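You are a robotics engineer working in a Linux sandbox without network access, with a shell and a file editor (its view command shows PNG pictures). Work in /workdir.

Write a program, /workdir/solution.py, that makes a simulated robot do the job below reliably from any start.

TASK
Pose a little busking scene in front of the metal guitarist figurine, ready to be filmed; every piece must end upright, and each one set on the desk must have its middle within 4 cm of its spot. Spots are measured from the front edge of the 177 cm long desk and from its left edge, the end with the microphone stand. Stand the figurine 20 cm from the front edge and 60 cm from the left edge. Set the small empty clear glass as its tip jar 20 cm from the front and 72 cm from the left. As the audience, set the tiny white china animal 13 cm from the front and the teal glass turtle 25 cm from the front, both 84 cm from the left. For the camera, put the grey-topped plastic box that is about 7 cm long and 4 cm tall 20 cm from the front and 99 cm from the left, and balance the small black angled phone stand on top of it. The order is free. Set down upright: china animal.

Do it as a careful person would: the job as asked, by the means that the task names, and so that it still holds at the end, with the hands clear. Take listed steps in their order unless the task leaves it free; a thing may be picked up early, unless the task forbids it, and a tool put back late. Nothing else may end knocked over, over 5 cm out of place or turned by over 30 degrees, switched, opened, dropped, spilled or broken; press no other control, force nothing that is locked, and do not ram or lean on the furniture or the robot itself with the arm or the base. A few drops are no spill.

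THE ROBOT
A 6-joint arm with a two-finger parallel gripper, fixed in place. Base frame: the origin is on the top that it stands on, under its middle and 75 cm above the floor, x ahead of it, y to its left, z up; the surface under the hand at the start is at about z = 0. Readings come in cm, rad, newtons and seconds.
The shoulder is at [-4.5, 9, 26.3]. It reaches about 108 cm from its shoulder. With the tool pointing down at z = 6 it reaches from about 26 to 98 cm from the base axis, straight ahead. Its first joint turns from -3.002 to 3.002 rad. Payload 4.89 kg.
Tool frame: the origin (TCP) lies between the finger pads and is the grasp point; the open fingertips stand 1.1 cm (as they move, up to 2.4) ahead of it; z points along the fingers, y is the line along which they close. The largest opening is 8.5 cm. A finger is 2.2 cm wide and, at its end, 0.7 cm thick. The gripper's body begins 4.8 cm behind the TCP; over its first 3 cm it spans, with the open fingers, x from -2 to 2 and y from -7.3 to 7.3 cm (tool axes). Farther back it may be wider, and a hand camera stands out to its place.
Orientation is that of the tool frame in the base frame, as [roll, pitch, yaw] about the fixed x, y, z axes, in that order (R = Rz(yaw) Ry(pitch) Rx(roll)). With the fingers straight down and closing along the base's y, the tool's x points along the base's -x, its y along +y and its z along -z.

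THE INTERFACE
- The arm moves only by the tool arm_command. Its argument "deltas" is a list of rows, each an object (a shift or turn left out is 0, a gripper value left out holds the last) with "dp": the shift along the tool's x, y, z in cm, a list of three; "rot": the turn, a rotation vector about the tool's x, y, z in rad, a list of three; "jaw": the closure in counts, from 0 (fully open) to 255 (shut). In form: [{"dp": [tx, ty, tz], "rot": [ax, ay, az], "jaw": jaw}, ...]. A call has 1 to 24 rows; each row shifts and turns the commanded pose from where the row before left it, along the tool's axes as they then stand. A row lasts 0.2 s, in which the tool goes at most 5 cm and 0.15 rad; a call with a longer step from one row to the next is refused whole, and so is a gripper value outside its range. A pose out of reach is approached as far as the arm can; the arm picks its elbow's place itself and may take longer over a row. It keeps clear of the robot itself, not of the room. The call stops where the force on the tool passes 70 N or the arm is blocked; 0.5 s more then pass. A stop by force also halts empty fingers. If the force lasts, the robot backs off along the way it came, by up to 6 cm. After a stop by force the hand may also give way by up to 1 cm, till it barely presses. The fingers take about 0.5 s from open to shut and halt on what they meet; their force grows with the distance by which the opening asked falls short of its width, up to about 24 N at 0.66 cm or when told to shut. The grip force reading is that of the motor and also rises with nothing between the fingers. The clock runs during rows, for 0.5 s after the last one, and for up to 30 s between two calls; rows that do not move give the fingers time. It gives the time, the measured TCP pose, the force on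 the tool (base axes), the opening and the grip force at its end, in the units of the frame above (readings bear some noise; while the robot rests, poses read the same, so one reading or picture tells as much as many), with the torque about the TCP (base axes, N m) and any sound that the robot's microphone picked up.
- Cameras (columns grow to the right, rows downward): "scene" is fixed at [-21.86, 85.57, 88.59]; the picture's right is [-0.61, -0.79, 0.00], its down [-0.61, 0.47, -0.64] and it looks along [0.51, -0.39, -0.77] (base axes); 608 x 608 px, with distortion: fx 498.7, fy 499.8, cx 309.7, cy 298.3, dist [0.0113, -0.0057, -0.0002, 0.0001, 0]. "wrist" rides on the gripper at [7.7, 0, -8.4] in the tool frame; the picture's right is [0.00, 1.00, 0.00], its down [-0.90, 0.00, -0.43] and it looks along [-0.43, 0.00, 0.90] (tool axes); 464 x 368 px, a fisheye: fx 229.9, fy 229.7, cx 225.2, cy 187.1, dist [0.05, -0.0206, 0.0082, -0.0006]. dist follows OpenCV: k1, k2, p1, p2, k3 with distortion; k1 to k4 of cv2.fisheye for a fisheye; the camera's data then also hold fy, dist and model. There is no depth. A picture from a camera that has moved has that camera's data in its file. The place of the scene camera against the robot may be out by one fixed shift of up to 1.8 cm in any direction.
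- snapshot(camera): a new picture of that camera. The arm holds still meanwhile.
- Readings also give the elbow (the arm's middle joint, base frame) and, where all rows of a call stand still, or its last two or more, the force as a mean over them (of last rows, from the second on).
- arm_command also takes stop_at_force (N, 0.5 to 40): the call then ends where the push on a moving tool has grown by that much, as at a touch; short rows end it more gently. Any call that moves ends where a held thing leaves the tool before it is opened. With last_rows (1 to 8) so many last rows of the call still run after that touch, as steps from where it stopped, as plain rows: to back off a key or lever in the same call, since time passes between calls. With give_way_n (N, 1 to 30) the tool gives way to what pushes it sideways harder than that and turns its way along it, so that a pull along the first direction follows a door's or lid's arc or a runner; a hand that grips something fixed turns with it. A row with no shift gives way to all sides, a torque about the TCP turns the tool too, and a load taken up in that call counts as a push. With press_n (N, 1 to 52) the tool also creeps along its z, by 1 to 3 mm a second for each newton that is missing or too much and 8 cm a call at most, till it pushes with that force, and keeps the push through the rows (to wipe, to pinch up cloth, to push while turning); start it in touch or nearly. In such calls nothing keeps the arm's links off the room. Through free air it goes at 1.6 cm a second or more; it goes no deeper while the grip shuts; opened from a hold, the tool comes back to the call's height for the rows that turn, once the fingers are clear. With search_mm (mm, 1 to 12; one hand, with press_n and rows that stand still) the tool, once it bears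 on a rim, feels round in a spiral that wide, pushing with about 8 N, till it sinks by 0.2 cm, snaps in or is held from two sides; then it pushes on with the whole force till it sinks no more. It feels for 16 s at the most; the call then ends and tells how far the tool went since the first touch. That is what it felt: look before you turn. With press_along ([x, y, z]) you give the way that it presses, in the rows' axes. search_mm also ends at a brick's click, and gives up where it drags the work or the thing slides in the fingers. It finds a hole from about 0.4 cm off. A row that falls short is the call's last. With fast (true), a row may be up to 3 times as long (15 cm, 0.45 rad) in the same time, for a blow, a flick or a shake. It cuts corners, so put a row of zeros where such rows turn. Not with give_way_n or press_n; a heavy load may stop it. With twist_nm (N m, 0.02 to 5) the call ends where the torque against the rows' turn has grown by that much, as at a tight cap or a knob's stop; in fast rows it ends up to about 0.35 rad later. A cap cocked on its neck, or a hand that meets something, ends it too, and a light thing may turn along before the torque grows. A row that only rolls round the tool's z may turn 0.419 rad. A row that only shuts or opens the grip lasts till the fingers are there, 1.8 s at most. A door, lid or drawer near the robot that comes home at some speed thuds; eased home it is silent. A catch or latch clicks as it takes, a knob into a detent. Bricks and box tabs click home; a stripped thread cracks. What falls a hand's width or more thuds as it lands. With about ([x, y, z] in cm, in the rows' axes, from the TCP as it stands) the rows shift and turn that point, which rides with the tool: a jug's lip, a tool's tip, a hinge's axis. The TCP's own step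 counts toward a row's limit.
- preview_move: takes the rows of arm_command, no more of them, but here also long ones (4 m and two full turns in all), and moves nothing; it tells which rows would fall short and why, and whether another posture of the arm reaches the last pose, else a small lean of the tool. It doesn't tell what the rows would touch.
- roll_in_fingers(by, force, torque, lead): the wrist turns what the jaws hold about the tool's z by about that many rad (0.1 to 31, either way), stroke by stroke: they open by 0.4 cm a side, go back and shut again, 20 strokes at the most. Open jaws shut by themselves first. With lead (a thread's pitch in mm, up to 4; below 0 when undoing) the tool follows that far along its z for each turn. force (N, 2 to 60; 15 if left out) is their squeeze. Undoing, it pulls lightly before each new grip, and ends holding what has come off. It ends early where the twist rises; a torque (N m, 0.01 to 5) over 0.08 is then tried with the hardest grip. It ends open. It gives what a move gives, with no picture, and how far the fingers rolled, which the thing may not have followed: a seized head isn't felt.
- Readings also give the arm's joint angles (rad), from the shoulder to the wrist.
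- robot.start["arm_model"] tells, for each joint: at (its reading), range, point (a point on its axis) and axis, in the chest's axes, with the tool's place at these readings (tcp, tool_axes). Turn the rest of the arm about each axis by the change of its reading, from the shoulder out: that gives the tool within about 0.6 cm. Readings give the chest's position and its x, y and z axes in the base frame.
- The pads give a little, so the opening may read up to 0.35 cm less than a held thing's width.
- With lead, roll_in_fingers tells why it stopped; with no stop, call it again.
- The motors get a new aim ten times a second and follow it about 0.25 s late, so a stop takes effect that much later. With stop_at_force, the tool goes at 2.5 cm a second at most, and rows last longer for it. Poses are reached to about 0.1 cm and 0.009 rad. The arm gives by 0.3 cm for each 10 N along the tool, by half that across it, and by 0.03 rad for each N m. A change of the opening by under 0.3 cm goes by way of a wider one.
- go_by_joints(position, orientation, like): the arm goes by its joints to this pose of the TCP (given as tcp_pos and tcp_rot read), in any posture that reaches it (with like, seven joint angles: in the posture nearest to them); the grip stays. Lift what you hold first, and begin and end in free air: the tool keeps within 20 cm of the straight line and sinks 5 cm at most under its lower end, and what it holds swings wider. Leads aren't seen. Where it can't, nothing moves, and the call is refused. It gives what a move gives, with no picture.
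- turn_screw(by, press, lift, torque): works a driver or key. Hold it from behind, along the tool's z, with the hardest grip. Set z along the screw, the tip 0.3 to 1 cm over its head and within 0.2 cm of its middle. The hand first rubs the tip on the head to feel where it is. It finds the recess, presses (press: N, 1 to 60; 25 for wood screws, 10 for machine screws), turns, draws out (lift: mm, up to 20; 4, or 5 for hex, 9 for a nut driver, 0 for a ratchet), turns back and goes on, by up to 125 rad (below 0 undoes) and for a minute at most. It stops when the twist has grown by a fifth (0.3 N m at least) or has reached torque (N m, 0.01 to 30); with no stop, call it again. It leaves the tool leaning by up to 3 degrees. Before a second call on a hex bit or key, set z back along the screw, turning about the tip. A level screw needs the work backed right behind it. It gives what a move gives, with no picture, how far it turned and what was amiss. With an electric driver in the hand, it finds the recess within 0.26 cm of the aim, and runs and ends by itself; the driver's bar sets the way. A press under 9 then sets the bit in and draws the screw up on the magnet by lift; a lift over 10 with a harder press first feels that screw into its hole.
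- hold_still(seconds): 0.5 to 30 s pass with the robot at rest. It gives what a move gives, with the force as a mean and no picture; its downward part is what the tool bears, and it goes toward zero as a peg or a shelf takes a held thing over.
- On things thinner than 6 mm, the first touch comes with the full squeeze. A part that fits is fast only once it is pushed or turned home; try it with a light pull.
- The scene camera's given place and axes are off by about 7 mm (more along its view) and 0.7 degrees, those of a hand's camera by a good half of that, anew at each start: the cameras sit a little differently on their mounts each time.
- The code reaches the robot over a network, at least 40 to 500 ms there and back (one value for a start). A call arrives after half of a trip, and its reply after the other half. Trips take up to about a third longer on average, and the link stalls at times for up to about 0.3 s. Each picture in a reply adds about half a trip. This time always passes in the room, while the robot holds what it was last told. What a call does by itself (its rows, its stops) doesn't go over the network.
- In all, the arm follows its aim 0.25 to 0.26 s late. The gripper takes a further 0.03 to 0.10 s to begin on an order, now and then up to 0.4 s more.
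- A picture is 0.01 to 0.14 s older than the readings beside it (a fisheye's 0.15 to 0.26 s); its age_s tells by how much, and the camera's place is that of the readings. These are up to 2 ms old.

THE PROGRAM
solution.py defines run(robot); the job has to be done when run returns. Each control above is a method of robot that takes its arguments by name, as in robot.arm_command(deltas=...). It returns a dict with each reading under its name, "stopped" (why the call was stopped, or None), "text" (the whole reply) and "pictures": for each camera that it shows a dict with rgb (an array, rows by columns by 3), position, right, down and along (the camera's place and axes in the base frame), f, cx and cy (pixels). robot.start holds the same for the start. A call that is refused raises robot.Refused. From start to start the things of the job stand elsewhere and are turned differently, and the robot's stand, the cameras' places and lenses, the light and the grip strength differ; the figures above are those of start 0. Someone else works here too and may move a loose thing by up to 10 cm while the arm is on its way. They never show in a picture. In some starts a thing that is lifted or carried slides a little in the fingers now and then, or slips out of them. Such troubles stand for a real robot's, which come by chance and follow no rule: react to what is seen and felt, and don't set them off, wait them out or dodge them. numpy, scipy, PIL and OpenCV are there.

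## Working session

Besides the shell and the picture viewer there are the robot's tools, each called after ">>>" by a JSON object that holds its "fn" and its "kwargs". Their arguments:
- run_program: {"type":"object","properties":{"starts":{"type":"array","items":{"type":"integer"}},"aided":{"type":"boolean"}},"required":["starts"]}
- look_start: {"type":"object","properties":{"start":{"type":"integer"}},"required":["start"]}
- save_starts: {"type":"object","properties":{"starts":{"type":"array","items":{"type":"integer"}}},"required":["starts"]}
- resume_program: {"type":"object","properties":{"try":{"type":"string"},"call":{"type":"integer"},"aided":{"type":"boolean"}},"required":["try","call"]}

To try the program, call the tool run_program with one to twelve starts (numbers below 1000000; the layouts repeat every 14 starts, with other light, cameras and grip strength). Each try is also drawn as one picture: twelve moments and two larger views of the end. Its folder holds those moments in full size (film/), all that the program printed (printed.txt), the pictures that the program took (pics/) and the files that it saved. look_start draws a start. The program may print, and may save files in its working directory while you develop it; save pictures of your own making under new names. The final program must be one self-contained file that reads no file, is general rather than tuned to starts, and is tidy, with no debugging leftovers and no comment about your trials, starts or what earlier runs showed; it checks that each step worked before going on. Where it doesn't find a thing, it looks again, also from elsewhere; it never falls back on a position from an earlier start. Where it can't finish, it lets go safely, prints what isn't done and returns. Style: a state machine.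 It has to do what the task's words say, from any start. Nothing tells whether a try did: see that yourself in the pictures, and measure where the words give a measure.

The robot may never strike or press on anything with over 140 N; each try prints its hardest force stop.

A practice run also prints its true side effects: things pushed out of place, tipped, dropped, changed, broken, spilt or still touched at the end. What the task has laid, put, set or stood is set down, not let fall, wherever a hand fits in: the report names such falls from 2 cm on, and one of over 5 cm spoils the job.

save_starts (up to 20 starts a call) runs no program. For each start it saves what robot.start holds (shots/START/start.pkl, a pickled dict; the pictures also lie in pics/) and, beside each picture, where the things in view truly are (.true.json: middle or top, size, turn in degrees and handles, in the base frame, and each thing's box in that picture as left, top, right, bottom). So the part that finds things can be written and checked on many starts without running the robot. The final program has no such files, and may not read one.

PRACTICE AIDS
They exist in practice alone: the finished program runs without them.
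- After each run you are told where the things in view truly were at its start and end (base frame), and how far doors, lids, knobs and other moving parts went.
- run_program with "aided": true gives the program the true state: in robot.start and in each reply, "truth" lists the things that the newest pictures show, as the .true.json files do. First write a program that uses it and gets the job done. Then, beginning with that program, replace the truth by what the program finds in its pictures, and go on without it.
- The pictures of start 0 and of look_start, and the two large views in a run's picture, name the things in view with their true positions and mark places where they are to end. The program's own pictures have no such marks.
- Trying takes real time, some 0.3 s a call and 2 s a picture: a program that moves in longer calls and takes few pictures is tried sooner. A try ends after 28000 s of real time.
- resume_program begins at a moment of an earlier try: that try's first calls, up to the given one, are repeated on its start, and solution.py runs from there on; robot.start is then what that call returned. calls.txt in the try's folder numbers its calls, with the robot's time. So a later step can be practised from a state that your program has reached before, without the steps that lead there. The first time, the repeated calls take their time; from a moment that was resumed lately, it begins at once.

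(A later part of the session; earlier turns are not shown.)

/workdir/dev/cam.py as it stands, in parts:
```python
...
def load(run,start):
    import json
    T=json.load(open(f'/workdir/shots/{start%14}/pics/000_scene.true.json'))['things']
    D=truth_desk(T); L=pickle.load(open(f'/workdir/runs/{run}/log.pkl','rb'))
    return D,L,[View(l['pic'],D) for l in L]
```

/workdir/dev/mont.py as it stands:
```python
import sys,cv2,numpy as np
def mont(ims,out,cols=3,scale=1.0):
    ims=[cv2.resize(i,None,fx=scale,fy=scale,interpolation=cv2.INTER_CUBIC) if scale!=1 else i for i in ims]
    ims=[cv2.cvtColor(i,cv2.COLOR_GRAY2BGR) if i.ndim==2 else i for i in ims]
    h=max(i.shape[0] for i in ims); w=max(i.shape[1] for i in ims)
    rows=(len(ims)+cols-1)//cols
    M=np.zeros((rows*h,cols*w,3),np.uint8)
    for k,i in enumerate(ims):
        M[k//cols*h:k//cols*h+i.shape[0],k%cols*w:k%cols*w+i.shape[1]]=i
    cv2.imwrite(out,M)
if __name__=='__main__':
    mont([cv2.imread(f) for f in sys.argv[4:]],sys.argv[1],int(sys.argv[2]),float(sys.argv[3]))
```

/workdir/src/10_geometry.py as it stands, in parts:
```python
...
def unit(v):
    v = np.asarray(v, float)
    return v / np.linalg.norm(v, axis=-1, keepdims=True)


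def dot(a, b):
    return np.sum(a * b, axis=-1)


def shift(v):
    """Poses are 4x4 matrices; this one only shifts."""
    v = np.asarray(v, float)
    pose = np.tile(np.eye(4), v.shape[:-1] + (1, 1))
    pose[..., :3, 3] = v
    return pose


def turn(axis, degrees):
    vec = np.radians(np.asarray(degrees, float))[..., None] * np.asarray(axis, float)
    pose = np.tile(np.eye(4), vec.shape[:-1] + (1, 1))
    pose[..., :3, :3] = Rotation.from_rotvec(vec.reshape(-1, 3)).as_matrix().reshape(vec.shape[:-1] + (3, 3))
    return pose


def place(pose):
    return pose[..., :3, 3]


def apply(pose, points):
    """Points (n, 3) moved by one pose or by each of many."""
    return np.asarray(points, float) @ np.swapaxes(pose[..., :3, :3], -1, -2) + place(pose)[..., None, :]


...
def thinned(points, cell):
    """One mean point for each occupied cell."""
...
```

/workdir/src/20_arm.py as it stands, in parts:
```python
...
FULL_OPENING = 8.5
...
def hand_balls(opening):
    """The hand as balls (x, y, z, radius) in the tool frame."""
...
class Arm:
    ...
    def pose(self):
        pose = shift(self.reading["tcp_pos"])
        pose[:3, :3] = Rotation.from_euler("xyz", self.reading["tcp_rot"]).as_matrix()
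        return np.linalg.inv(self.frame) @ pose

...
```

```bash
cd /workdir && cat dev/proto.py; cat dev/cam.py; cat dev/t4.py; cat dev/t6.py
```

```text
import pickle, time
def rod(a,b,r): 
    p=spread(a,b,max(r,.4)*1.2); return np.c_[p,np.full(len(p),r)]
def block(lo,hi,step=.6):
    p=lattice(*[np.linspace(a,b,int(np.ceil((b-a)/step))+1) for a,b in zip(lo,hi)])
    return p[np.any((p==np.array(lo,float))|(p==np.array(hi,float)),1)]
def dome(c,r,lo=-1):
    a=lattice(np.linspace(0,2*np.pi,40),np.linspace(lo*np.pi/2,np.pi/2,14))
    return thinned(np.c_[np.cos(a[:,0])*np.cos(a[:,1]),np.sin(a[:,0])*np.cos(a[:,1]),np.sin(a[:,1])]*r+c,.4)
def obox(c,s,yaw): return apply(shift(c)@turn(Z,yaw),block(-np.array(s)/2,np.array(s)/2))
STATIC=np.vstack([block((27,77,32.3),(81.2,78.6,66),1.),block((45,69.8,22.4),(140,86,24.2),.7),block((48.5,70.3,24.3),(65.5,85,25.35),.6),block((30,87,0),(140,87.1,70),2),
  obox((56,72.2,26.9),(4,3,3.1),12),obox((46.8,71.5,30.7),(2.2,2.2,13),0),obox((63.8,78.2,26.2),(6,3.6,1.5),8),obox((71.4,73.9,25.7),(6,6,2.9),4),
  obox((77.1,71,24.7),(2.2,1.4,.9),6),obox((91,72.6,25),(4.6,4,1.6),0),obox((91.1,72.8,26.6),(5.1,1.6,1.6),112),dome((96.6,74.3,27.9),3.65),dome((93,81,25),(4.2,3.5,5.2),0),
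  dome((38.2,52.2,37.6),5),obox((100,49,1.5),(30,12,3),7),obox((54,37,3),(18,18,6),0),obox((88,68,7),(10,10,14),0),obox((107,34,1.4),(3,7,2.8),20),block((55,71,65),(80,78,68),1.5)])
def around(p,w,step=15,cost=0): return [(p,a,w,cost) for a in range(0,180,step)]
TH={
 'guitarist figurine':dict(goal=(60,20),pts=np.vstack([block((-3.25,-2.25,0),(3.25,2.25,.3)),dome((.2,-.2,15.8),1.05),dome((.2,-.2,16.85),(1.45,1.45,.1)),spread((.3,0,15),(1.3,0,1),.5),spread((-4.2,-.2,7),(6.3,-1.5,14.3),.5),spread((-2,0,13),(5,-.6,13.5),.5)]),
   pinch=around((.2,-.2,16.8),2.9),open=5.5,depth=(2.0,),lean=(0,10,-10,20,-20)),
 'small glass':dict(goal=(72,20),pts=np.array([(r*np.cos(a),r*np.sin(a),z) for z,r in zip(np.linspace(0,3.6,7),np.linspace(1.8,2.4,7)) for a in np.linspace(0,6.28,24)]),
   pinch=around((0,0,3.4),4.8),open=7,depth=(2.0,),lean=(0,10,-10,20,-20)),
 'project box':dict(goal=(99,20),pts=block((-3.3,-2.4,0),(3.3,2.4,4.1)),pinch=[((0,0,2.8),90,4.8,0),((0,0,2.8),0,6.6,1)],open=7.5,depth=(1.4,),lean=(0,10,-10,20,-20)),
 'phone stand':dict(goal=(99,20),pts=np.vstack([block((-2.3,-2,0),(2.3,2,.3))]+[spread((.5,y,.3),(-1.75,y,6.5),.5) for y in np.linspace(-2,2,8)]),pinch=[((-.8,0,3.8),90,4.0,0)],open=6.5,depth=(1.6,),lean=(0,10,-10,20,-20)),
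 'teal glass turtle':dict(goal=(84,25),pts=np.vstack([dome((0,0,.6),(4.9,3.55,4.6),0),dome((6,0,2.4),(1.3,.9,.9))]+[dome((x,y,.6),.6) for x in (-3.7,3.5) for y in (-3.2,3.2)]),
   pinch=[((x,0,1.1),90,7.0,x*.5) for x in (0,.4,.8)],open=8.5,depth=(.4,),lean=range(-30,31,5)),
 'small china animal':dict(goal=(84,13),pts=np.vstack([dome((-.5,0,2.0),.65),dome((-.3,0,1),.7),dome((.7,-.3,.45),.45),dome((-.95,-.4,.45),.45)]),
   pinch=around((-.45,0,1.8),1.4,6),open=2.5,depth=(.5,.8),lean=[k*s for k in range(25,60,5) for s in (1,-1)],dx=(-.45,0,.45)),
}
class Map:
    def __init__(s,pts): s.tree=cKDTree(pts)
    def clear(s,poses,balls,cap=3.,floor=True):
        c=apply(poses,balls[:,:3]); out=np.full(c.shape[:-2],cap)
        for r in np.unique(balls[:,3]):
            k=balls[:,3]==r
            d=s.tree.query(c[...,k,:],distance_upper_bound=cap+r)[0]-r
            out=np.minimum(out,d.min(-1))
        if floor: out=np.minimum(out,(c[...,2]-balls[:,3]).min(-1)*2)
        return out
    def links(s,arm,poses):
        q,ok,b=arm.posture(poses)
        d=np.minimum(s.tree.query(b[...,:3],distance_upper_bound=10)[0],b[...,2])-b[...,3]
        return ok&(d.min(-1)>1.5)
def truth_frame(T):
    x=[x for x in T if x['name']=='desk front strip'][0]
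    return shift([*x['top'][:2],0])@turn(Z,x['yaw'])@shift([-87,-14.5,0])
def run(robot):
    arm=Arm(robot); arm.adopt_frame(truth_frame(robot.start['truth']))
    Fi=np.linalg.inv(arm.frame); P={}; tilt={}
    def update(T):
        for x in T or []:
            n=x['name']
            if n in TH:
                p=Fi@shift([*x['centre'][:2],x['foot_top_z'][0]])@turn(Z,x['yaw'])
                if n=='guitarist figurine': p=p@shift([-1.38,.05,0])@turn(Z,23.5)
                if n=='teal glass turtle': p=p@shift([-1.1,0,0])
                if n in P and np.linalg.norm(place(p)-place(P[n]))>1 and n!=held[0]: print('  MOVED',n,place(P[n]).round(1),place(p).round(1),x['tilt'],'t',arm.reading['time'])
                P[n]=p; tilt[n]=x['tilt']
    held=[None]
    update(robot.start['truth'])
    def world(skip=None): return Map(np.vstack([STATIC]+[apply(P[n],TH[n]['pts']) for n in P if n!=skip]))
    def route(end,M,balls,speed):
        a=arm.aim; best=None
        def porch(p): return [shift([0,min(0,55-place(p)[1]),0])@p] if place(p)[1]>55 else []
        A=[a]+porch(a); B=porch(end)+[end]
        zs,ze=place(A[-1])[2],place(B[0])[2]
        for h in [None]+[max(zs,ze)+k for k in (0,3,6,10,15,22,28)]:
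            mid=[] if h is None else [shift([0,0,h-zs])@A[-1],shift([0,0,h-ze])@B[0]]
            W=A+mid+B; legs=[arm.line(p,q) for p,q in zip(W,W[1:]) if not np.allclose(p,q)]
            if any(l is None for l in legs): continue
            if not legs: return
            al=np.concatenate(legs); c=M.clear(al,balls); c[~M.links(arm,al)]=-1
            cost=(np.maximum(0,1.5-c)**2).sum()+(h or 0)*.1
            if best is None or cost<best[0]: best=(cost,legs,c.min(),h)
        if best[2]<.5: print('  route clearance %.2f'%best[2],best[3])
        for l in best[1]:
            s=arm.follow(l,speed); update(arm.reading.get('truth'))
            if s: print('  STOP',s,place(arm.pose).round(1),arm.reading['time']); return s
    def plan(n):
        t=TH[n]; M=world(n); G=[];C=[];W=[]
        for p,az,w,c in t['pinch']:
            for lean in t['lean']:
                for flip in (90,270):
                    T=tool_pose(p,az+flip,lean)
                    for d in t['depth']:
                      for dx in t.get('dx',(0,)):
                        G.append(T@shift([dx,0,d-tip_ahead(w)])); C.append(c+((lean/40)**2*.5 if w>2 else 0));W.append(w)
        G=np.array(G);C=np.array(C);W=np.array(W); pick=P[n]@G
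        ok=M.links(arm,pick)&M.links(arm,pick@shift([0,0,-7])); G,C,W,pick=G[ok],C[ok],W[ok],pick[ok]
        op=t['open']; cl=np.min([M.clear(pick@shift([0,0,-k]),hand_balls(op),1.5) for k in (0,1.5,4,7)]+[M.clear(pick,hand_balls(W[0]),1.5)],0)
        own=Map(t['pts']).clear(G,hand_balls(op),.6,False)
        C=C+4*(1.5-cl)**2+10*(.6-own)**2
        if n=='phone stand': goal=P['project box']@shift([0,0,4.1])@turn(Z,[0,180])
        else: goal=shift([*t['goal'],0])@turn(Z,np.arange(0,360,15))
        best=None
        for i in np.argsort(C)[:30]:
            put=goal@G[i]; ok=M.links(arm,put)
            c2=np.min([M.clear(put@shift([0,0,-k]),hand_balls(op),1.5) for k in (0,4)],0)
            dq=np.abs(arm.posture(put)[0]-arm.posture(pick[i])[0])[:,5]
            c=C[i]+4*(1.5-c2)**2+~ok*1e3+.1*dq; j=np.argmin(c)
            if best is None or c[j]<best[0]: best=(c[j],i,j,c2[j])
        c,i,j,c2=best
        print('  plan cost %.2f clear %.2f own %.2f put %.2f'%(c,cl[i],own[i],c2),'z',pick[i][:3,2].round(2),'x',pick[i][:3,0].round(2),'put z',(goal[j]@G[i])[:3,2].round(2))
        return G[i],goal[j],W[i]
    def look(n):
        p=place(P[n]) if n in P else np.array([60,73,25])
        v=tool_pose([p[0]+3,60,38],100,35) if p[2]>20 else tool_pose([p[0],p[1]+3,30],90)
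        route(v,world(),hand_balls(8.5),4.5); snap('look '+n)
    LOG=[]
    def snap(tag,cam='wrist'):
        r=robot.snapshot(camera=cam); update(r['truth']); LOG.append(dict(tag=tag,pic=r['pictures'][cam],P=dict(P),tilt=dict(tilt),pose=arm.pose,opening=arm.opening,frame=arm.frame))
        return r
    def view(eye,target,tag):
        hl=lattice(np.arange(0,360,15),np.arange(-60,61,10)); T=tool_pose([0,0,0],hl[:,0],hl[:,1])
        T=shift(np.array(eye)-T[:,:3,:3]@[7.7,0,-8.4])@T
        d=T[:,:3,:3].transpose(0,2,1)@unit(np.array(target)-np.array(eye,float))
        off=np.degrees(np.arccos(d@[-np.sin(.15),0,np.cos(.15)]))
        M=world(); q=arm.posture(T)[0]; q0=arm.posture(arm.aim)[0]
        c=(off/15)**2+np.abs(q-q0)[:,3:].sum(1)*1.0+(4-M.clear(T,hand_balls(8.5),4))**2+~M.links(arm,T)*1e3
        i=np.argmin(c); route(T[i],M,hand_balls(8.5),4.5); arm.send([{}]); snap(tag)
    a=arm.aim
    for k in (100,-100):
        l=arm.line(arm.aim,a@turn(Z,k))
        if l is not None: arm.follow(l,4.5); snap('spin')
    for e,t in (((102,6,42),(94,18,0)),((80,6,42),(80,18,0)),((58,6,42),(64,18,0)),((42,12,45),(25,12,0)),((58,40,42),(66,28,0)),((80,40,42),(80,28,0)),((102,40,42),(94,28,0))): view(e,t,'desk')
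    view((88,50,52),(80,75,26),'far'); view((68,50,52),(66,75,26),'far')
    for u in (96,88,80,72,64,56): view((u,66,50),(u-2,75,26),'shelfA')
    for u in (52,60,68,76,84,92): view((u,59,43),(u-1,75,26),'shelfB')
    for n in TH:
      t=TH[n]
      for attempt in range(4):
        print(n,'t',arm.reading['time'])
        if attempt and (tilt[n]>20 or np.linalg.norm(place(P[n])[:2]-t['goal'])>2): look(n)
        if tilt[n]>20: print('  TIPPED',tilt[n]); break
        if attempt and np.linalg.norm(place(P[n])[:2]-t['goal'])<2: print('  done',place(P[n]).round(2),tilt[n]); break
        G,goal,w=plan(n); P0=P[n].copy(); pick=P0@G
        arm.set_opening(t['open'])
        route(pick@shift([0,0,-7]),world(),hand_balls(t['open']),4.5)
        snap('pre '+n)
        if np.linalg.norm(place(P[n])-place(P0))>.5: continue
        arm.slide(pick[:3,2]*3,2.); s=arm.slide(pick[:3,2]*4,.5,stop_at_force=5)
        if s: print('  approach stop',s[:30],(place(arm.pose)-place(pick)).round(2))
        held[0]=n
        arm.set_opening(0); print('  grip',arm.opening,arm.reading['gripper_force'],arm.reading['wrist_force'])
        M=world(n); load=np.vstack([hand_balls(w),np.c_[apply(np.linalg.inv(G),thinned(t['pts'],.8)),np.full(len(thinned(t['pts'],.8)),.1)]])
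        s=arm.slide([0,0,2.2],1.0); snap('lift '+n)
        print('  lifted',s,arm.opening,arm.reading['wrist_force'],(place(P[n])-place(P0)).round(2),tilt[n])
        if not s and place(P0)[2]>20: s=arm.slide([0,-3,1.3],1.0)
        if not s: s=route(shift([0,0,2.2])@goal@G,M,load,3.5)
        snap('carried '+n)
        print('  carried',arm.opening,arm.reading['wrist_force'],place(P[n]).round(2),tilt[n])
        if not s:
            s=arm.slide([0,0,-3.5],.3,stop_at_force=2.5); print('  down',str(s)[:20],(place(arm.pose)-place(goal@G)).round(2),arm.reading['wrist_force'])
        arm.set_opening(t['open']); arm.slide(-arm.aim[:3,2]*7,1.5)
        snap('left '+n); held[0]=None
    route(tool_pose([84,22,35],90),world(),hand_balls(8.5),4.5); update(robot.snapshot(camera='wrist')['truth'])
    pickle.dump(LOG,open('log.pkl','wb'))
    for n in TH: print('END',n,place(P[n]).round(1),tilt[n])
import numpy as np, cv2, pickle, sys
sys.path.insert(0,'/workdir/dev')
from base import *
from mont import mont
class View:
    def __init__(s,pic,D=None):
        s.rgb=np.asarray(pic['rgb']); s.bgr=s.rgb[...,::-1].copy()
        s.c=np.array(pic['position'],float); s.R=np.array([pic['right'],pic['down'],pic['along']],float)
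        if D is not None: s.c=D.inv(s.c); s.R=s.R@D.R
        s.fx,s.fy,s.cx,s.cy=pic['f'],pic['fy'],pic['cx'],pic['cy']; s.k=np.array(pic['dist']); s.fish=pic['model']=='fisheye'
    def project(s,P):
        q=(np.asarray(P,float)-s.c)@s.R.T; x,y,z=q[...,0],q[...,1],q[...,2]
        r=np.hypot(x,y)+1e-9; k=s.k
        if s.fish:
            t=np.arctan2(r,z); t2=t*t; g=t*(1+t2*(k[0]+t2*(k[1]+t2*(k[2]+t2*k[3]))))/r
        else:
            t2=(r/z)**2; g=(1+t2*(k[0]+t2*(k[1]+t2*k[4])))/z
        return np.stack([s.cx+s.fx*x*g,s.cy+s.fy*y*g],-1)
    def ray(s,uv):
        uv=np.asarray(uv,float); x=(uv[...,0]-s.cx)/s.fx; y=(uv[...,1]-s.cy)/s.fy
        d=np.hypot(x,y)+1e-9; t=d.copy(); k=s.k
        for _ in range(8):
            t2=t*t; t=d/(1+t2*(k[0]+t2*(k[1]+t2*(k[2]+t2*k[3]))))
        q=np.stack([x/d*np.sin(t),y/d*np.sin(t),np.cos(t)],-1)
        return q@s.R
    def hit(s,uv,z):
        r=s.ray(uv); return s.c+r*((z-s.c[2])/r[...,2])[...,None]
    def sample(s,P,img=None):
        uv=s.project(P).astype(np.float32)
        return cv2.remap(s.bgr if img is None else img,uv[...,0],uv[...,1],cv2.INTER_CUBIC)
def plane(c,e1,e2,w,h,res):
    a=(np.arange(int(w/res))+.5)*res-w/2; b=h/2-(np.arange(int(h/res))+.5)*res
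    return np.array(c,float)+a[None,:,None]*np.array(e1,float)+b[:,None,None]*np.array(e2,float)
def gridded(v,c,e1,e2,w,h,res,step=1):
    im=v.sample(plane(c,e1,e2,w,h,res)); o=im.copy()
    a0=np.dot(c,e1); b0=np.dot(c,e2)
    for a in np.arange(np.ceil((a0-w/2)/step)*step,a0+w/2,step):
        x=int((a-a0+w/2)/res); cv2.line(o,(x,0),(x,im.shape[0]),(0,255,255),1); 
        if round(a/step)%2==0: cv2.putText(im,'%g'%a,(x+1,10),0,.35,(0,255,0),1)
    for b in np.arange(np.ceil((b0-h/2)/step)*step,b0+h/2,step):
        y=int((b0+h/2-b)/res); cv2.line(o,(0,y),(im.shape[1],y),(0,255,255),1)
        if round(b/step)%2==0: cv2.putText(im,'%g'%b,(0,y-1),0,.35,(0,255,0),1)
    return cv2.addWeighted(im,.8,o,.2,0)
def load(run,start):
    import json
    T=json.load(open(f'/workdir/shots/{start%14}/pics/000_scene.true.json'))['things']
    D=truth_desk(T); L=pickle.load(open(f'/workdir/runs/{run}/log.pkl','rb'))
    return D,L,[View(l['pic'],D) for l in L]
from cam import *
from scipy.optimize import least_squares
def handmask():
    m=np.zeros((368,464),np.uint8); cv2.circle(m,(226,187),255,255,-1)
    m[255:]=0; m[212:,90:156]=0; m[212:,292:360]=0
    return m
def calib(V,verbose=True):
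    sift=cv2.SIFT_create(1500,contrastThreshold=0.02); F=[]
    for v in V:
        g=cv2.resize(cv2.cvtColor(v.bgr,cv2.COLOR_BGR2GRAY),None,fx=1,fy=1)
        k,d=sift.detectAndCompute(g,handmask()); uv=np.array([p.pt for p in k])-0.25
        F.append((v.ray(uv)@v.R.T,d))
    bf=cv2.BFMatcher(); I=[];J=[];A=[];B=[]
    for i in range(len(V)):
        for j in range(i):
            if np.linalg.norm(V[i].c-V[j].c)<3: continue
            m=[a for a,b in bf.knnMatch(F[i][1],F[j][1],k=2) if a.distance<.75*b.distance]
            for a in m: I.append(i);J.append(j);A.append(F[i][0][a.queryIdx]);B.append(F[j][0][a.trainIdx])
    I,J,A,B=map(np.array,(I,J,A,B)); C=np.array([v.c for v in V]); R=np.array([v.R for v in V])
    def res(x,s):
        Q=Rot.from_rotvec(x[3:]).as_matrix(); c=C+np.einsum('k,nkj->nj',x[:3],R)
        a=np.einsum('nk,nkj->nj',A[s]@Q.T,R[I[s]]); b=np.einsum('nk,nkj->nj',B[s]@Q.T,R[J[s]]); t=c[I[s]]-c[J[s]]
        e=np.einsum('nk,nk->n',np.cross(a,b),t)
        return 230*e/np.sqrt((np.cross(a,t)**2).sum(1)+(np.cross(b,t)**2).sum(1))
    s=np.abs(res(np.zeros(6),slice(None)))<8
    r=least_squares(lambda x:np.r_[res(x,s),x[:3]/.4*.3,x[3:]/.007*.3],np.zeros(6),loss='cauchy',f_scale=.4,x_scale=[1,1,1,.02,.02,.02])
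    if verbose: print(len(I),s.sum(),'before',np.median(np.abs(res(np.zeros(6),s))).round(3),'after',np.median(np.abs(res(r.x,s))).round(3),r.x[:3].round(2),np.degrees(r.x[3:]).round(2))
    return r.x
def apply(V,x):
    for v in V:
        v.c=v.c+x[:3]@v.R; v.R=Rot.from_rotvec(x[3:]).as_matrix().T@v.R
if __name__=='__main__':
    D,L,V=load('004_start0',0); t=time.time(); calib(V); print(time.time()-t)
    D,L,V3=load('003_start0',0); calib(V3)
    D,L,V5=load('005_start0',0); calib(V5[10:])
    calib(V[::3]+V3+V5[10::2])
from cam import *
from t4 import apply,calib
import glob,json
D,L,V=load('004_start0',0)
def loadpics(run,D):
    out=[]
    for f in sorted(glob.glob(f'/workdir/runs/{run}/pics/*wrist.png')):
        j=json.load(open(f[:-3]+'json')); j['rgb']=cv2.imread(f)[...,::-1]; out.append(View(j,D))
    return out
W=loadpics('007_start0',D); x=calib(W); print(len(W))
apply(V,x); apply(W,x)
X,Y,Z=np.eye(3)
for i in range(len(W)-12,len(W)): print(i,W[i].c.round(1))
ims=[gridded(v,[59.5,73,z],X,Y,7,7,.0175,.5) for v,z in ((V[23],27.4),(V[23],25.8),(V[22],27.4),(V[23],28.5))]
ims+=[gridded(v,[59.5,73,26.7],X,Z,7,7,.0175,.5) for v in (V[8],V[7])]
ims+=[gridded(W[i],[59.5,73,26.7],Y,Z,7,7,.0175,.5) for i in (-9,-6)]
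mont(ims,'/workdir/pics/a.png',4)
```

```bash
cd /workdir && ls runs/008_start1 runs/008_start1/pics | head -30; cat runs/008_start1/pics/$(ls runs/008_start1/pics | grep wrist.json | sed -n 4p); cat dev/mont.py; f=$(ls runs/008_start1/pics/*wrist.png); python3 dev/mont.py pics/a.png 3 1 $(echo $f | cut -d' ' -f1,4-14)
```

```text
runs/008_start1:
calls.txt
film
film.png
pics
printed.txt
solution.py

runs/008_start1/pics:
000_scene.json
000_scene.png
000_wrist.json
000_wrist.png
002_wrist.json
002_wrist.png
006_wrist.json
006_wrist.png
010_wrist.json
010_wrist.png
013_wrist.json
013_wrist.png
017_wrist.json
017_wrist.png
021_wrist.json
021_wrist.png
025_wrist.json
025_wrist.png
028_wrist.json
028_wrist.png
032_wrist.json
{"position": [-8.08, 34.96, 42.16], "right": [-0.2549, -0.967, 0.0022], "down": [-0.9625, 0.254, 0.0954], "along": [-0.0928, 0.0222, -0.9955], "f": 229.9, "cx": 225.2, "cy": 187.1, "fy": 229.7, "dist": [0.05, -0.0206, 0.0082, -0.0006], "model": "fisheye", "age_s": 0.151}import sys,cv2,numpy as np
def mont(ims,out,cols=3,scale=1.0):
    ims=[cv2.resize(i,None,fx=scale,fy=scale,interpolation=cv2.INTER_CUBIC) if scale!=1 else i for i in ims]
    ims=[cv2.cvtColor(i,cv2.COLOR_GRAY2BGR) if i.ndim==2 else i for i in ims]
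    h=max(i.shape[0] for i in ims); w=max(i.shape[1] for i in ims)
    rows=(len(ims)+cols-1)//cols
    M=np.zeros((rows*h,cols*w,3),np.uint8)
    for k,i in enumerate(ims):
        M[k//cols*h:k//cols*h+i.shape[0],k%cols*w:k%cols*w+i.shape[1]]=i
    cv2.imwrite(out,M)
if __name__=='__main__':
    mont([cv2.imread(f) for f in sys.argv[4:]],sys.argv[1],int(sys.argv[2]),float(sys.argv[3]))
```

View /workdir/pics/a.png

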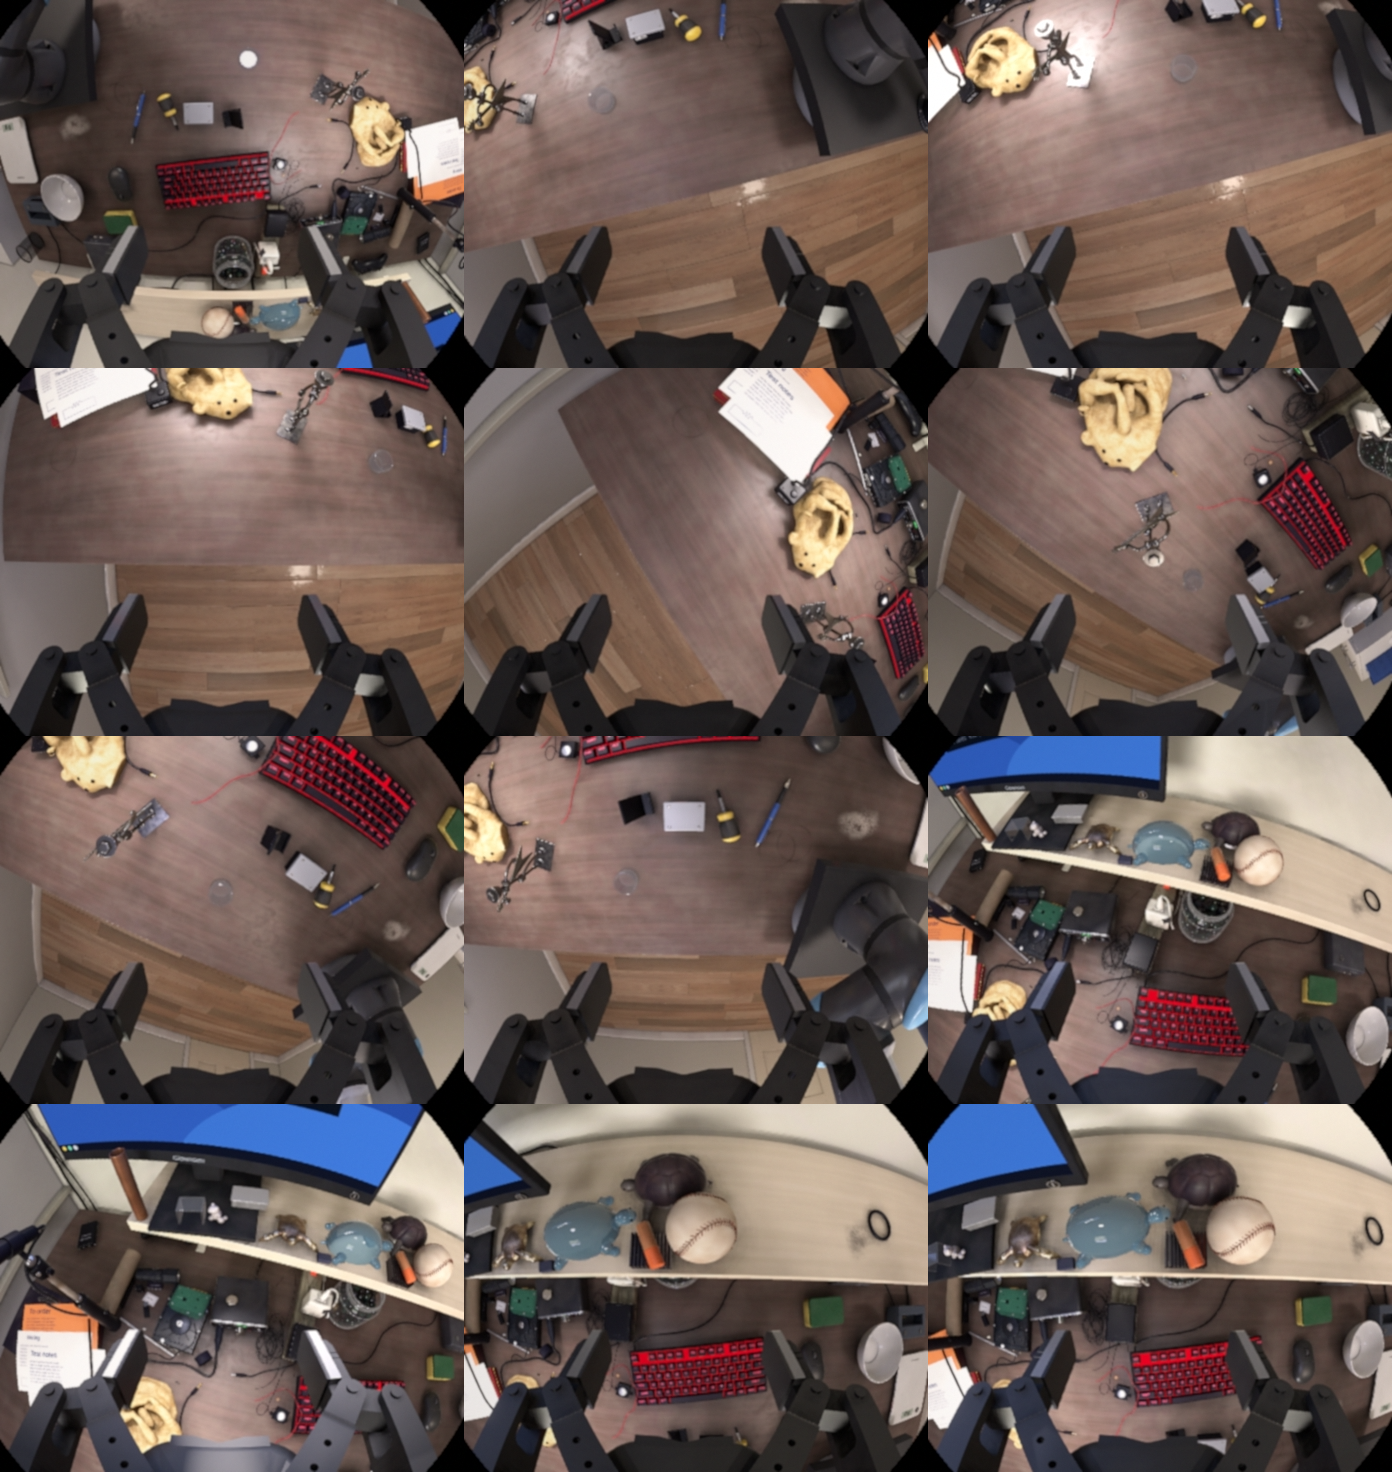

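```bash
cd /workdir && cat > src/30_camera.py <<'EOF'
# ---------------------------------------------------------------- the wrist camera


class View:
    """One picture of the wrist camera. Its pose has the picture's right, down and along as its axes."""

    def __init__(self, picture, tool, opening):
        self.rgb = np.ascontiguousarray(picture["rgb"], np.uint8)
        self.focal = np.array([picture["f"], picture["fy"]])
        self.centre = np.array([picture["cx"], picture["cy"]])
        self.bending = np.r_[np.array(picture["dist"])[::-1], 1.0]
        self.reported = shift(picture["position"])
        axes = np.array([picture["right"], picture["down"], picture["along"]]).T
        self.reported[:3, :3] = Rotation.from_matrix(axes).as_matrix()
        self.pose = self.reported
        self.usable = self.unblocked(tool, opening)

    def project(self, points):
        local = (points - place(self.pose)) @ self.pose[:3, :3]
        aside = np.hypot(local[..., 0], local[..., 1]) + 1e-9
        angle = np.minimum(np.arctan2(aside, local[..., 2]), 1.5)
        scale = angle * np.polyval(self.bending, angle * angle) / aside
        return local[..., :2] * scale[..., None] * self.focal + self.centre

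    def rays(self, pixels):
        flat = (pixels - self.centre) / self.focal
        angle = radius = np.hypot(flat[..., :1], flat[..., 1:]) + 1e-9
        for _ in range(8):
            angle = radius / np.polyval(self.bending, angle * angle)
        return np.concatenate([flat / radius * np.sin(angle), np.cos(angle)], -1) @ self.pose[:3, :3].T

    def unblocked(self, tool, opening):
        """1 where the picture shows the room, 0 where it shows the hand or the rim of the lens."""
        mask = np.zeros(self.rgb.shape[:2], np.uint8)
        cv2.circle(mask, self.centre.astype(int).tolist(), int(1.1 * self.focal[0]), 1, -1)
        balls = hand_balls(round(min(max(opening, 0.0), FULL_OPENING), 1))
        balls = balls[balls[:, 2] > -10]
        centres = apply(tool, balls[:, :3])
        sizes = (balls[:, 3] + 0.3) / np.linalg.norm(centres - place(self.pose), axis=1) * self.focal[0] + 4
        for pixel, size in zip(self.project(centres), sizes):
            cv2.circle(mask, pixel.astype(int).tolist(), int(size), 0, -1)
        mask[np.maximum.accumulate(1 - mask[len(mask) // 2:], axis=0).nonzero()[0] + len(mask) // 2,
             np.maximum.accumulate(1 - mask[len(mask) // 2:], axis=0).nonzero()[1]] = 0
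        return mask

    def sample(self, image, points):
        """The image where the points, given in rows and columns, appear; and whether they appear."""
        pixels = self.project(points).astype(np.float32)
        return (cv2.remap(image, pixels, None, cv2.INTER_LINEAR, borderMode=cv2.BORDER_REPLICATE),
                cv2.remap(self.usable, pixels, None, cv2.INTER_NEAREST) > 0)


def mount_error(views):
    """How the camera sits on its mount: the one correction that makes rays to the same features meet."""
    finder, matcher, features, matches = cv2.SIFT_create(1200, contrastThreshold=0.02), cv2.BFMatcher(), [], []
    for view in views:
        keys, marks = finder.detectAndCompute(cv2.cvtColor(view.rgb, cv2.COLOR_RGB2GRAY), view.usable)
        if len(keys) > 10:
            rays = view.rays(np.array([key.pt for key in keys]) - 0.25) @ view.pose[:3, :3]
            features.append((view.reported, rays, marks))
    for (i, (pose_a, rays_a, marks_a)), (j, (pose_b, rays_b, marks_b)) in combinations(enumerate(features), 2):
        if 4 < np.linalg.norm(place(pose_a) - place(pose_b)) < 50:
            matches += [(i, j, *rays_a[best.queryIdx], *rays_b[best.trainIdx])
                        for best, second in matcher.knnMatch(marks_a, marks_b, k=2)
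                        if best.distance < 0.75 * second.distance]
    poses, matches = np.array([feature[0] for feature in features]), np.array(matches).reshape(-1, 8)

    def correction(x):
        return shift(x[:3]) @ turn(x[3:], 1.0)

    def misses(x):
        a, b = (poses @ correction(x))[matches[:, :2].T.astype(int)]
        ray_a, ray_b = dot(a[:, :3, :3], matches[:, None, 2:5]), dot(b[:, :3, :3], matches[:, None, 5:])
        across_a, across_b = np.cross(ray_a, place(a) - place(b)), np.cross(ray_b, place(a) - place(b))
        return views[0].focal[0] * dot(across_a, ray_b) / np.sqrt(dot(across_a, across_a) + dot(across_b, across_b))

    matches = matches[np.abs(misses(np.zeros(6))) < 8]
    return correction(least_squares(lambda x: np.r_[misses(x), x], np.zeros(6), loss="cauchy", f_scale=0.4).x)


EOF
cat > src/00_head.py <<'EOF'
from functools import lru_cache
from itertools import combinations

import cv2
import numpy as np
from scipy import ndimage
from scipy.optimize import least_squares, minimize
from scipy.spatial import cKDTree
from scipy.spatial.transform import Rotation, Slerp

EOF
cat > dev/lib.py <<'EOF'
import sys,glob,json,pickle,time,os
sys.path.insert(0,'/workdir/dev')
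from mont import mont
def _src(upto='89'):
    for f in sorted(glob.glob('/workdir/src/*.py')):
        if os.path.basename(f)[:2]<=upto: exec(compile(open(f).read(),f,'exec'),globals())
_src()
np.set_printoptions(precision=2,suppress=True,linewidth=160)
def truth_things(start): return json.load(open(f'/workdir/shots/{start%14}/pics/000_scene.true.json'))['things']+json.load(open(f'/workdir/shots/{start%14}/pics/000_wrist.true.json'))['things']
def truth_frame(T):
    x=[x for x in T if x['name']=='desk front strip'][0]
    return shift([*x['top'][:2],0])@turn(Z,x['yaw'])@shift([-87,-14.5,0])
CAM=shift([7.7,0,-8.4]); CAM[:3,:3]=np.array([[0,1,0],unit([-.902,0,-.431]),unit([-.431,0,.902])]).T
def oldviews(run,start,n=24):
    F=truth_frame(truth_things(start)); out=[]
    for f in sorted(glob.glob(f'/workdir/runs/{run}/pics/*wrist.png'))[:n]:
        j=json.load(open(f[:-3]+'json')); j['rgb']=cv2.imread(f)[...,::-1]
        p=shift(j['position']); p[:3,:3]=np.array([j['right'],j['down'],j['along']]).T
        out.append(View(j,p@np.linalg.inv(CAM),8.5))
    return F,out
def save(ims,cols,scale=1.,name='a'):
    mont([np.ascontiguousarray(i[...,::-1]) if i.ndim==3 else i for i in ims],f'/workdir/pics/{name}.png',cols,scale)
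EOF
cat > dev/s1.py <<'EOF'
from lib import *
for s in (1,2,6):
    F,V=oldviews(f'008_start{s}',s); t=time.time(); E=mount_error(V)
    print(s,place(E),Rotation.from_matrix(E[:3,:3]).as_rotvec(degrees=True),time.time()-t)
    for sub in (V[:10],V[10:],V[::2],V[1::2]):
        E2=mount_error(sub); print('   ',place(E2),Rotation.from_matrix(E2[:3,:3]).as_rotvec(degrees=True))
    for v in V: v.pose=np.linalg.inv(F)@v.reported@E
    pickle.dump(V,open(f'/tmp/V{s}.pkl','wb'))
save([V[12].rgb//2+V[12].usable[...,None]*100,V[4].rgb//2+V[4].usable[...,None]*100],2)
EOF
cd dev && python3 s1.py; cat ../runs/008_start1/printed.txt | tail -30
```

```text
1 [ 0.21 -0.08 -0.24] [-0.27 -0.1  -0.12] 4.445356845855713
    [ 0.24 -0.03 -0.24] [-0.21 -0.15 -0.06]
    [ 0.19 -0.08 -0.22] [-0.31 -0.09 -0.13]
    [ 0.23 -0.02 -0.27] [-0.27 -0.11 -0.13]
    [ 0.16 -0.05 -0.23] [-0.22 -0.05 -0.12]
2 [ 0.29 -0.01  0.3 ] [ 0.34  0.45 -0.56] 5.095450162887573
    [ 0.26 -0.01  0.26] [ 0.32  0.48 -0.53]
    [ 0.22 -0.12  0.24] [ 0.16  0.49 -0.64]
    [0.35 0.03 0.3 ] [ 0.38  0.43 -0.56]
    [ 0.22 -0.05  0.29] [ 0.27  0.51 -0.57]
6 [ 0.26 -0.03 -0.33] [ 0.14  0.2  -0.05] 3.40065860748291
    [ 0.24 -0.05 -0.27] [ 0.14  0.21 -0.01]
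    [ 0.32 -0.01 -0.33] [ 0.06  0.05 -0.07]
    [ 0.2  -0.02 -0.4 ] [ 0.11  0.25 -0.08]
    [ 0.31 -0.03 -0.35] [ 0.12  0.15 -0.07]
  done [99.1 20.2  0. ] 0
phone stand t 268.1
  plan cost 0.02 clear 1.50 own 0.60 put 1.50 z [-0. -0. -1.] x [ 0.98  0.19 -0.  ] put z [-0. -0. -1.]
  grip 4.01 38.5 [-0.9, 0.4, 0.1]
  lifted None 4.01 [-0.1, -0.6, -0.7] [0. 0. 2.] 0
  carried 4.01 [-0.4, -0.5, 0.5] [99.1 20.2  6.3] 0
  down stopped in row 9: th [ 0.01 -0.03  0.15] [-1.2, -0.3, 0.2]
phone stand t 293.5
  done [99.2 20.2  4.1] 0
teal glass turtle t 293.5
  plan cost 5.17 clear 0.39 own 0.60 put 1.50 z [-0.25 -0.05 -0.97] x [-0.94 -0.2   0.26] put z [-0.18 -0.18 -0.97]
  route clearance 0.39 None
  grip 7.08 39.1 [0.4, 0.6, 0.8]
  lifted None 6.07 [-0.1, -2.5, 3.5] [-0.2   0.08  0.  ] 0
  route clearance -0.13 None
  STOP stopped in row 4: the held thing left the tool; the commanded pose is now the measured one [82.5 71.  31.4] 317.4
  carried 0.04 [0.4, -0.1, 0.2] [84.7 63.8  0.7] 109
teal glass turtle t 325.5
Traceback (most recent call last):
  File "solution.py", line 366, in run
    G,goal,w=plan(n); P0=P[n].copy(); pick=P0@G
             ~~~~^^^
  File "solution.py", line 320, in plan
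    op=t['open']; cl=np.min([M.clear(pick@shift([0,0,-k]),hand_balls(op),1.5) for k in (0,1.5,4,7)]+[M.clear(pick,hand_balls(W[0]),1.5)],0)
                                                                                                                             ~^^^
IndexError: index 0 is out of bounds for axis 0 with size 0
```

View /workdir/pics/a.png

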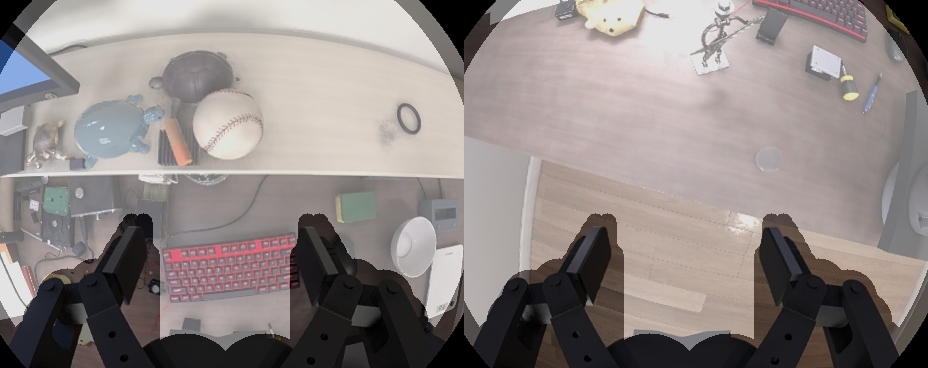

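```bash
cd /workdir && python3 - <<'EOF'
import re
s=open('src/30_camera.py').read()
a=s.index("        mask[np.maximum.accumulate"); b=s.index("        return mask")
s=s[:a]+"        lower = mask[len(mask) // 2:]\n        lower[:] = np.minimum.accumulate(lower, axis=0)\n        lower[-len(lower) // 3:] = 0\n"+s[b:]
open('src/30_camera.py','w').write(s)
EOF
cat > src/40_stereo.py <<'EOF'
# ---------------------------------------------------------------- surfaces by stereo


class StereoPair:
    """Depths from two views, both redrawn as by cameras side by side that look at a target."""

    FOCAL, COLUMNS, ROWS, NEAREST = 260.0, 560, 400, 11.0

    def __init__(self, first, second, target):
        way = place(second.pose) - place(first.pose)
        along = unit(np.cross(np.cross(way, target - place(first.pose)), way))
        self.eye, self.axes = place(first.pose), np.array([unit(way), np.cross(along, unit(way)), along]).T
        reach = 16 * int(self.FOCAL * np.linalg.norm(way) / max(self.NEAREST, 0.45 * (target - self.eye) @ along) / 16 + 1)
        aside = self.FOCAL * ((target - self.eye) @ unit(way)) / ((target - self.eye) @ along)
        self.centre = np.array([self.COLUMNS / 2 - aside, self.ROWS / 2])
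        pixels = np.stack(np.meshgrid(np.arange(-reach, self.COLUMNS), np.arange(self.ROWS)), -1)
        rays = np.dstack([(pixels - self.centre) / self.FOCAL, np.ones(pixels.shape[:2])]) @ self.axes.T
        (left, seen_left), (right, seen_right) = [view.sample(view.rgb, place(view.pose) + rays)
                                                  for view in (first, second)]
        matcher = cv2.StereoSGBM_create(0, reach, 3, P1=200, P2=1600, disp12MaxDiff=1, uniquenessRatio=12,
                                        speckleWindowSize=40, speckleRange=1, mode=cv2.STEREO_SGBM_MODE_HH4)
        offset = matcher.compute(left, right) / 16.0
        partner = (np.arange(offset.shape[1]) - offset).astype(int).clip(0, offset.shape[1] - 1)
        good = (offset > 4) & seen_left & np.take_along_axis(seen_right, partner, 1)
        self.depth = np.where(good, self.FOCAL * np.linalg.norm(way) / np.maximum(offset, 1), np.nan)[:, reach:]
        self.points = (self.eye + rays[:, reach:] * self.depth[..., None])[np.isfinite(self.depth)]
        self.left = left[:, reach:]

    def gap(self, points):
        """How far behind each point this pair sees a surface; nan where it sees none."""
        local = (points - self.eye) @ self.axes
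        column, row = np.rint(local[:, :2] / np.maximum(local[:, 2:], 1) * self.FOCAL + self.centre).astype(int).T
        inside = (column >= 0) & (column < self.COLUMNS) & (row >= 0) & (row < self.ROWS)
        return np.where(inside, self.depth[row * inside, column * inside] - local[:, 2], np.nan)


def scanned_surfaces(views, target, cell):
    """Points on which several pairs of the views agree."""
    pairs = [StereoPair(a, b, target(a, b)) for a, b in combinations(views, 2)
             if 0.2 < np.linalg.norm(place(a.pose) - place(b.pose)) / np.linalg.norm(target(a, b) - place(a.pose)) < 0.65]
    points = thinned(np.vstack([thinned(pair.points, cell) for pair in pairs]), cell)
    gaps = np.array([pair.gap(points) for pair in pairs], np.float32)
    agree, through = (np.abs(gaps) < 1.2 * cell).sum(0), (gaps > 2.5 * cell).sum(0)
    return points[(agree >= 3) & (agree > through)], pairs


EOF
cat > dev/s2.py <<'EOF'
from lib import *
def hmap(P,lo,hi,res,z0,z1):
    k=np.all((P[:,:2]>lo)&(P[:,:2]<hi),1)&(P[:,2]>z0-2)&(P[:,2]<z1+30); P=P[k]
    H=np.full((int((hi[1]-lo[1])/res)+1,int((hi[0]-lo[0])/res)+1),-99.)
    np.maximum.at(H,(((hi[1]-P[:,1])/res).astype(int),((P[:,0]-lo[0])/res).astype(int)),P[:,2])
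    im=cv2.applyColorMap((np.clip((H-z0)/(z1-z0),0,1)*255).astype(np.uint8),cv2.COLORMAP_TURBO)[...,::-1].copy(); im[H<-90]=0
    return im
if __name__=='__main__':
  ims=[]
  for s in (1,2,6):
    V=pickle.load(open(f'/tmp/V{s}.pkl','rb')); t=time.time()
    for v in V: v.usable[-62:]=0
    P,pairs=scanned_surfaces(V[12:24],lambda a,b:np.array([(place(a.pose)[0]+place(b.pose)[0])/2,75,26]),.3)
    print(len(pairs),len(P),time.time()-t)
    ims.append(cv2.resize(hmap(P,(40,64),(105,90),.3,22,36),None,fx=5,fy=5,interpolation=0))
  save(ims,1)
EOF
cd dev && python3 s2.py
```

```text
38 124065 20.47002911567688
34 100368 19.6130690574646
38 124978 24.419522762298584
```

View /workdir/pics/a.png

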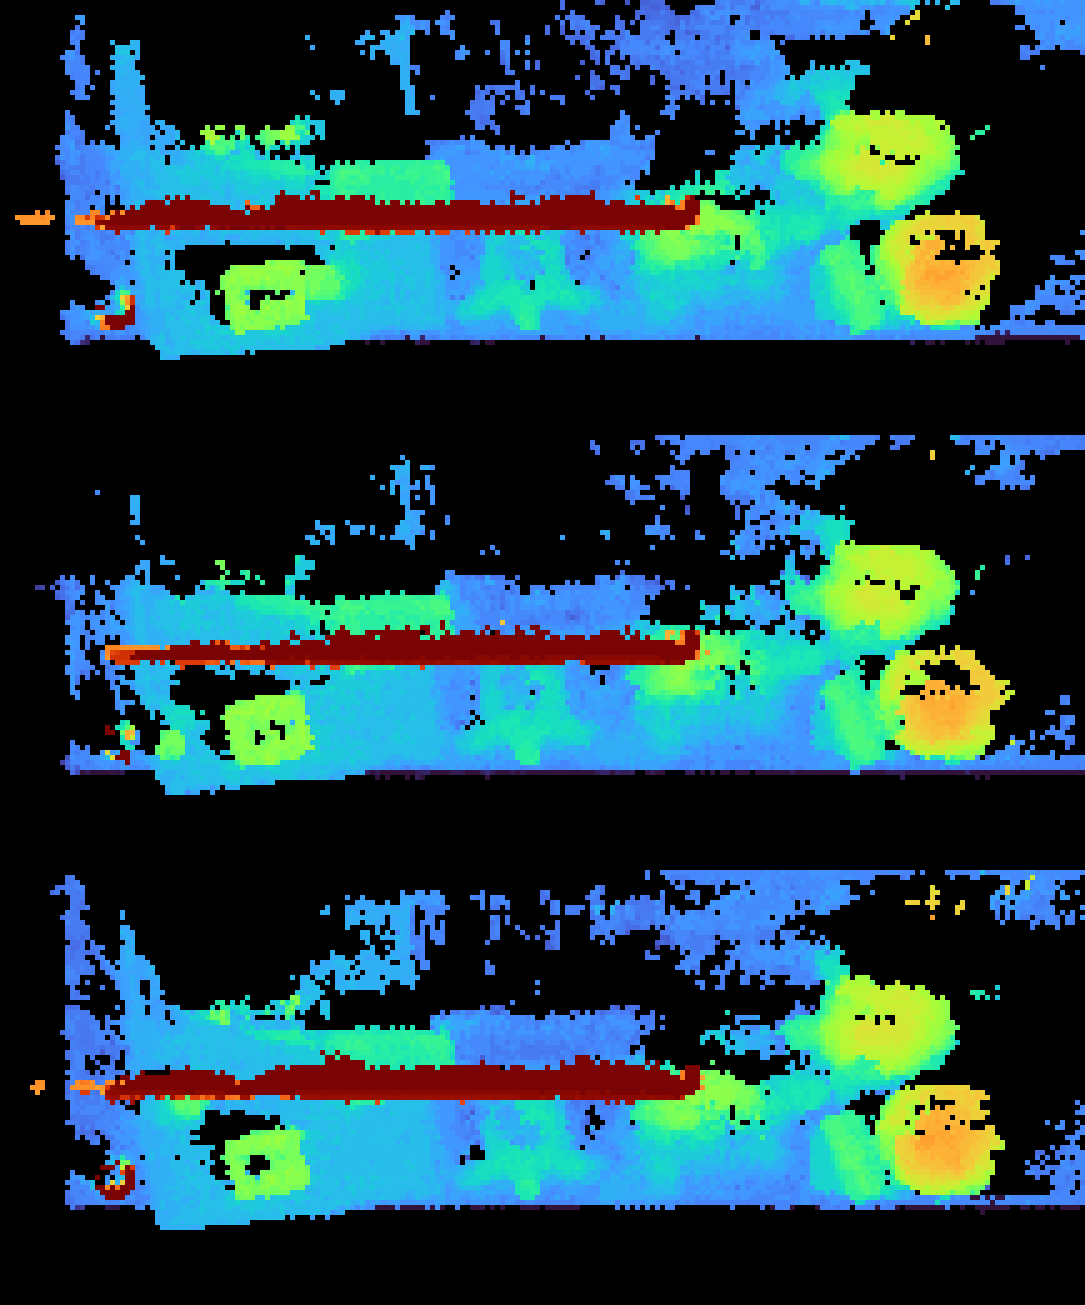

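```bash
cd /workdir/dev && cat > s3.py <<'EOF'
from s2 import *
ims=[]
for s in (1,2,6):
    V=pickle.load(open(f'/tmp/V{s}.pkl','rb')); t=time.time()
    for v in V: v.usable[-62:]=0
    P,pairs=scanned_surfaces(V[:10],lambda a,b:np.array([*((place(a.pose)+place(b.pose))[:2]/2*.5+[42,13]),0]),.6)
    print(len(pairs),len(P),time.time()-t)
    ims.append(cv2.resize(hmap(P,(-5,-10),(150,70),.6,-2,18),None,fx=4,fy=3.5,interpolation=0))
save(ims,1)
EOF
python3 s3.py
```

```text
21 34957 10.59283447265625
22 49978 13.748964548110962
26 69023 14.377150774002075
```

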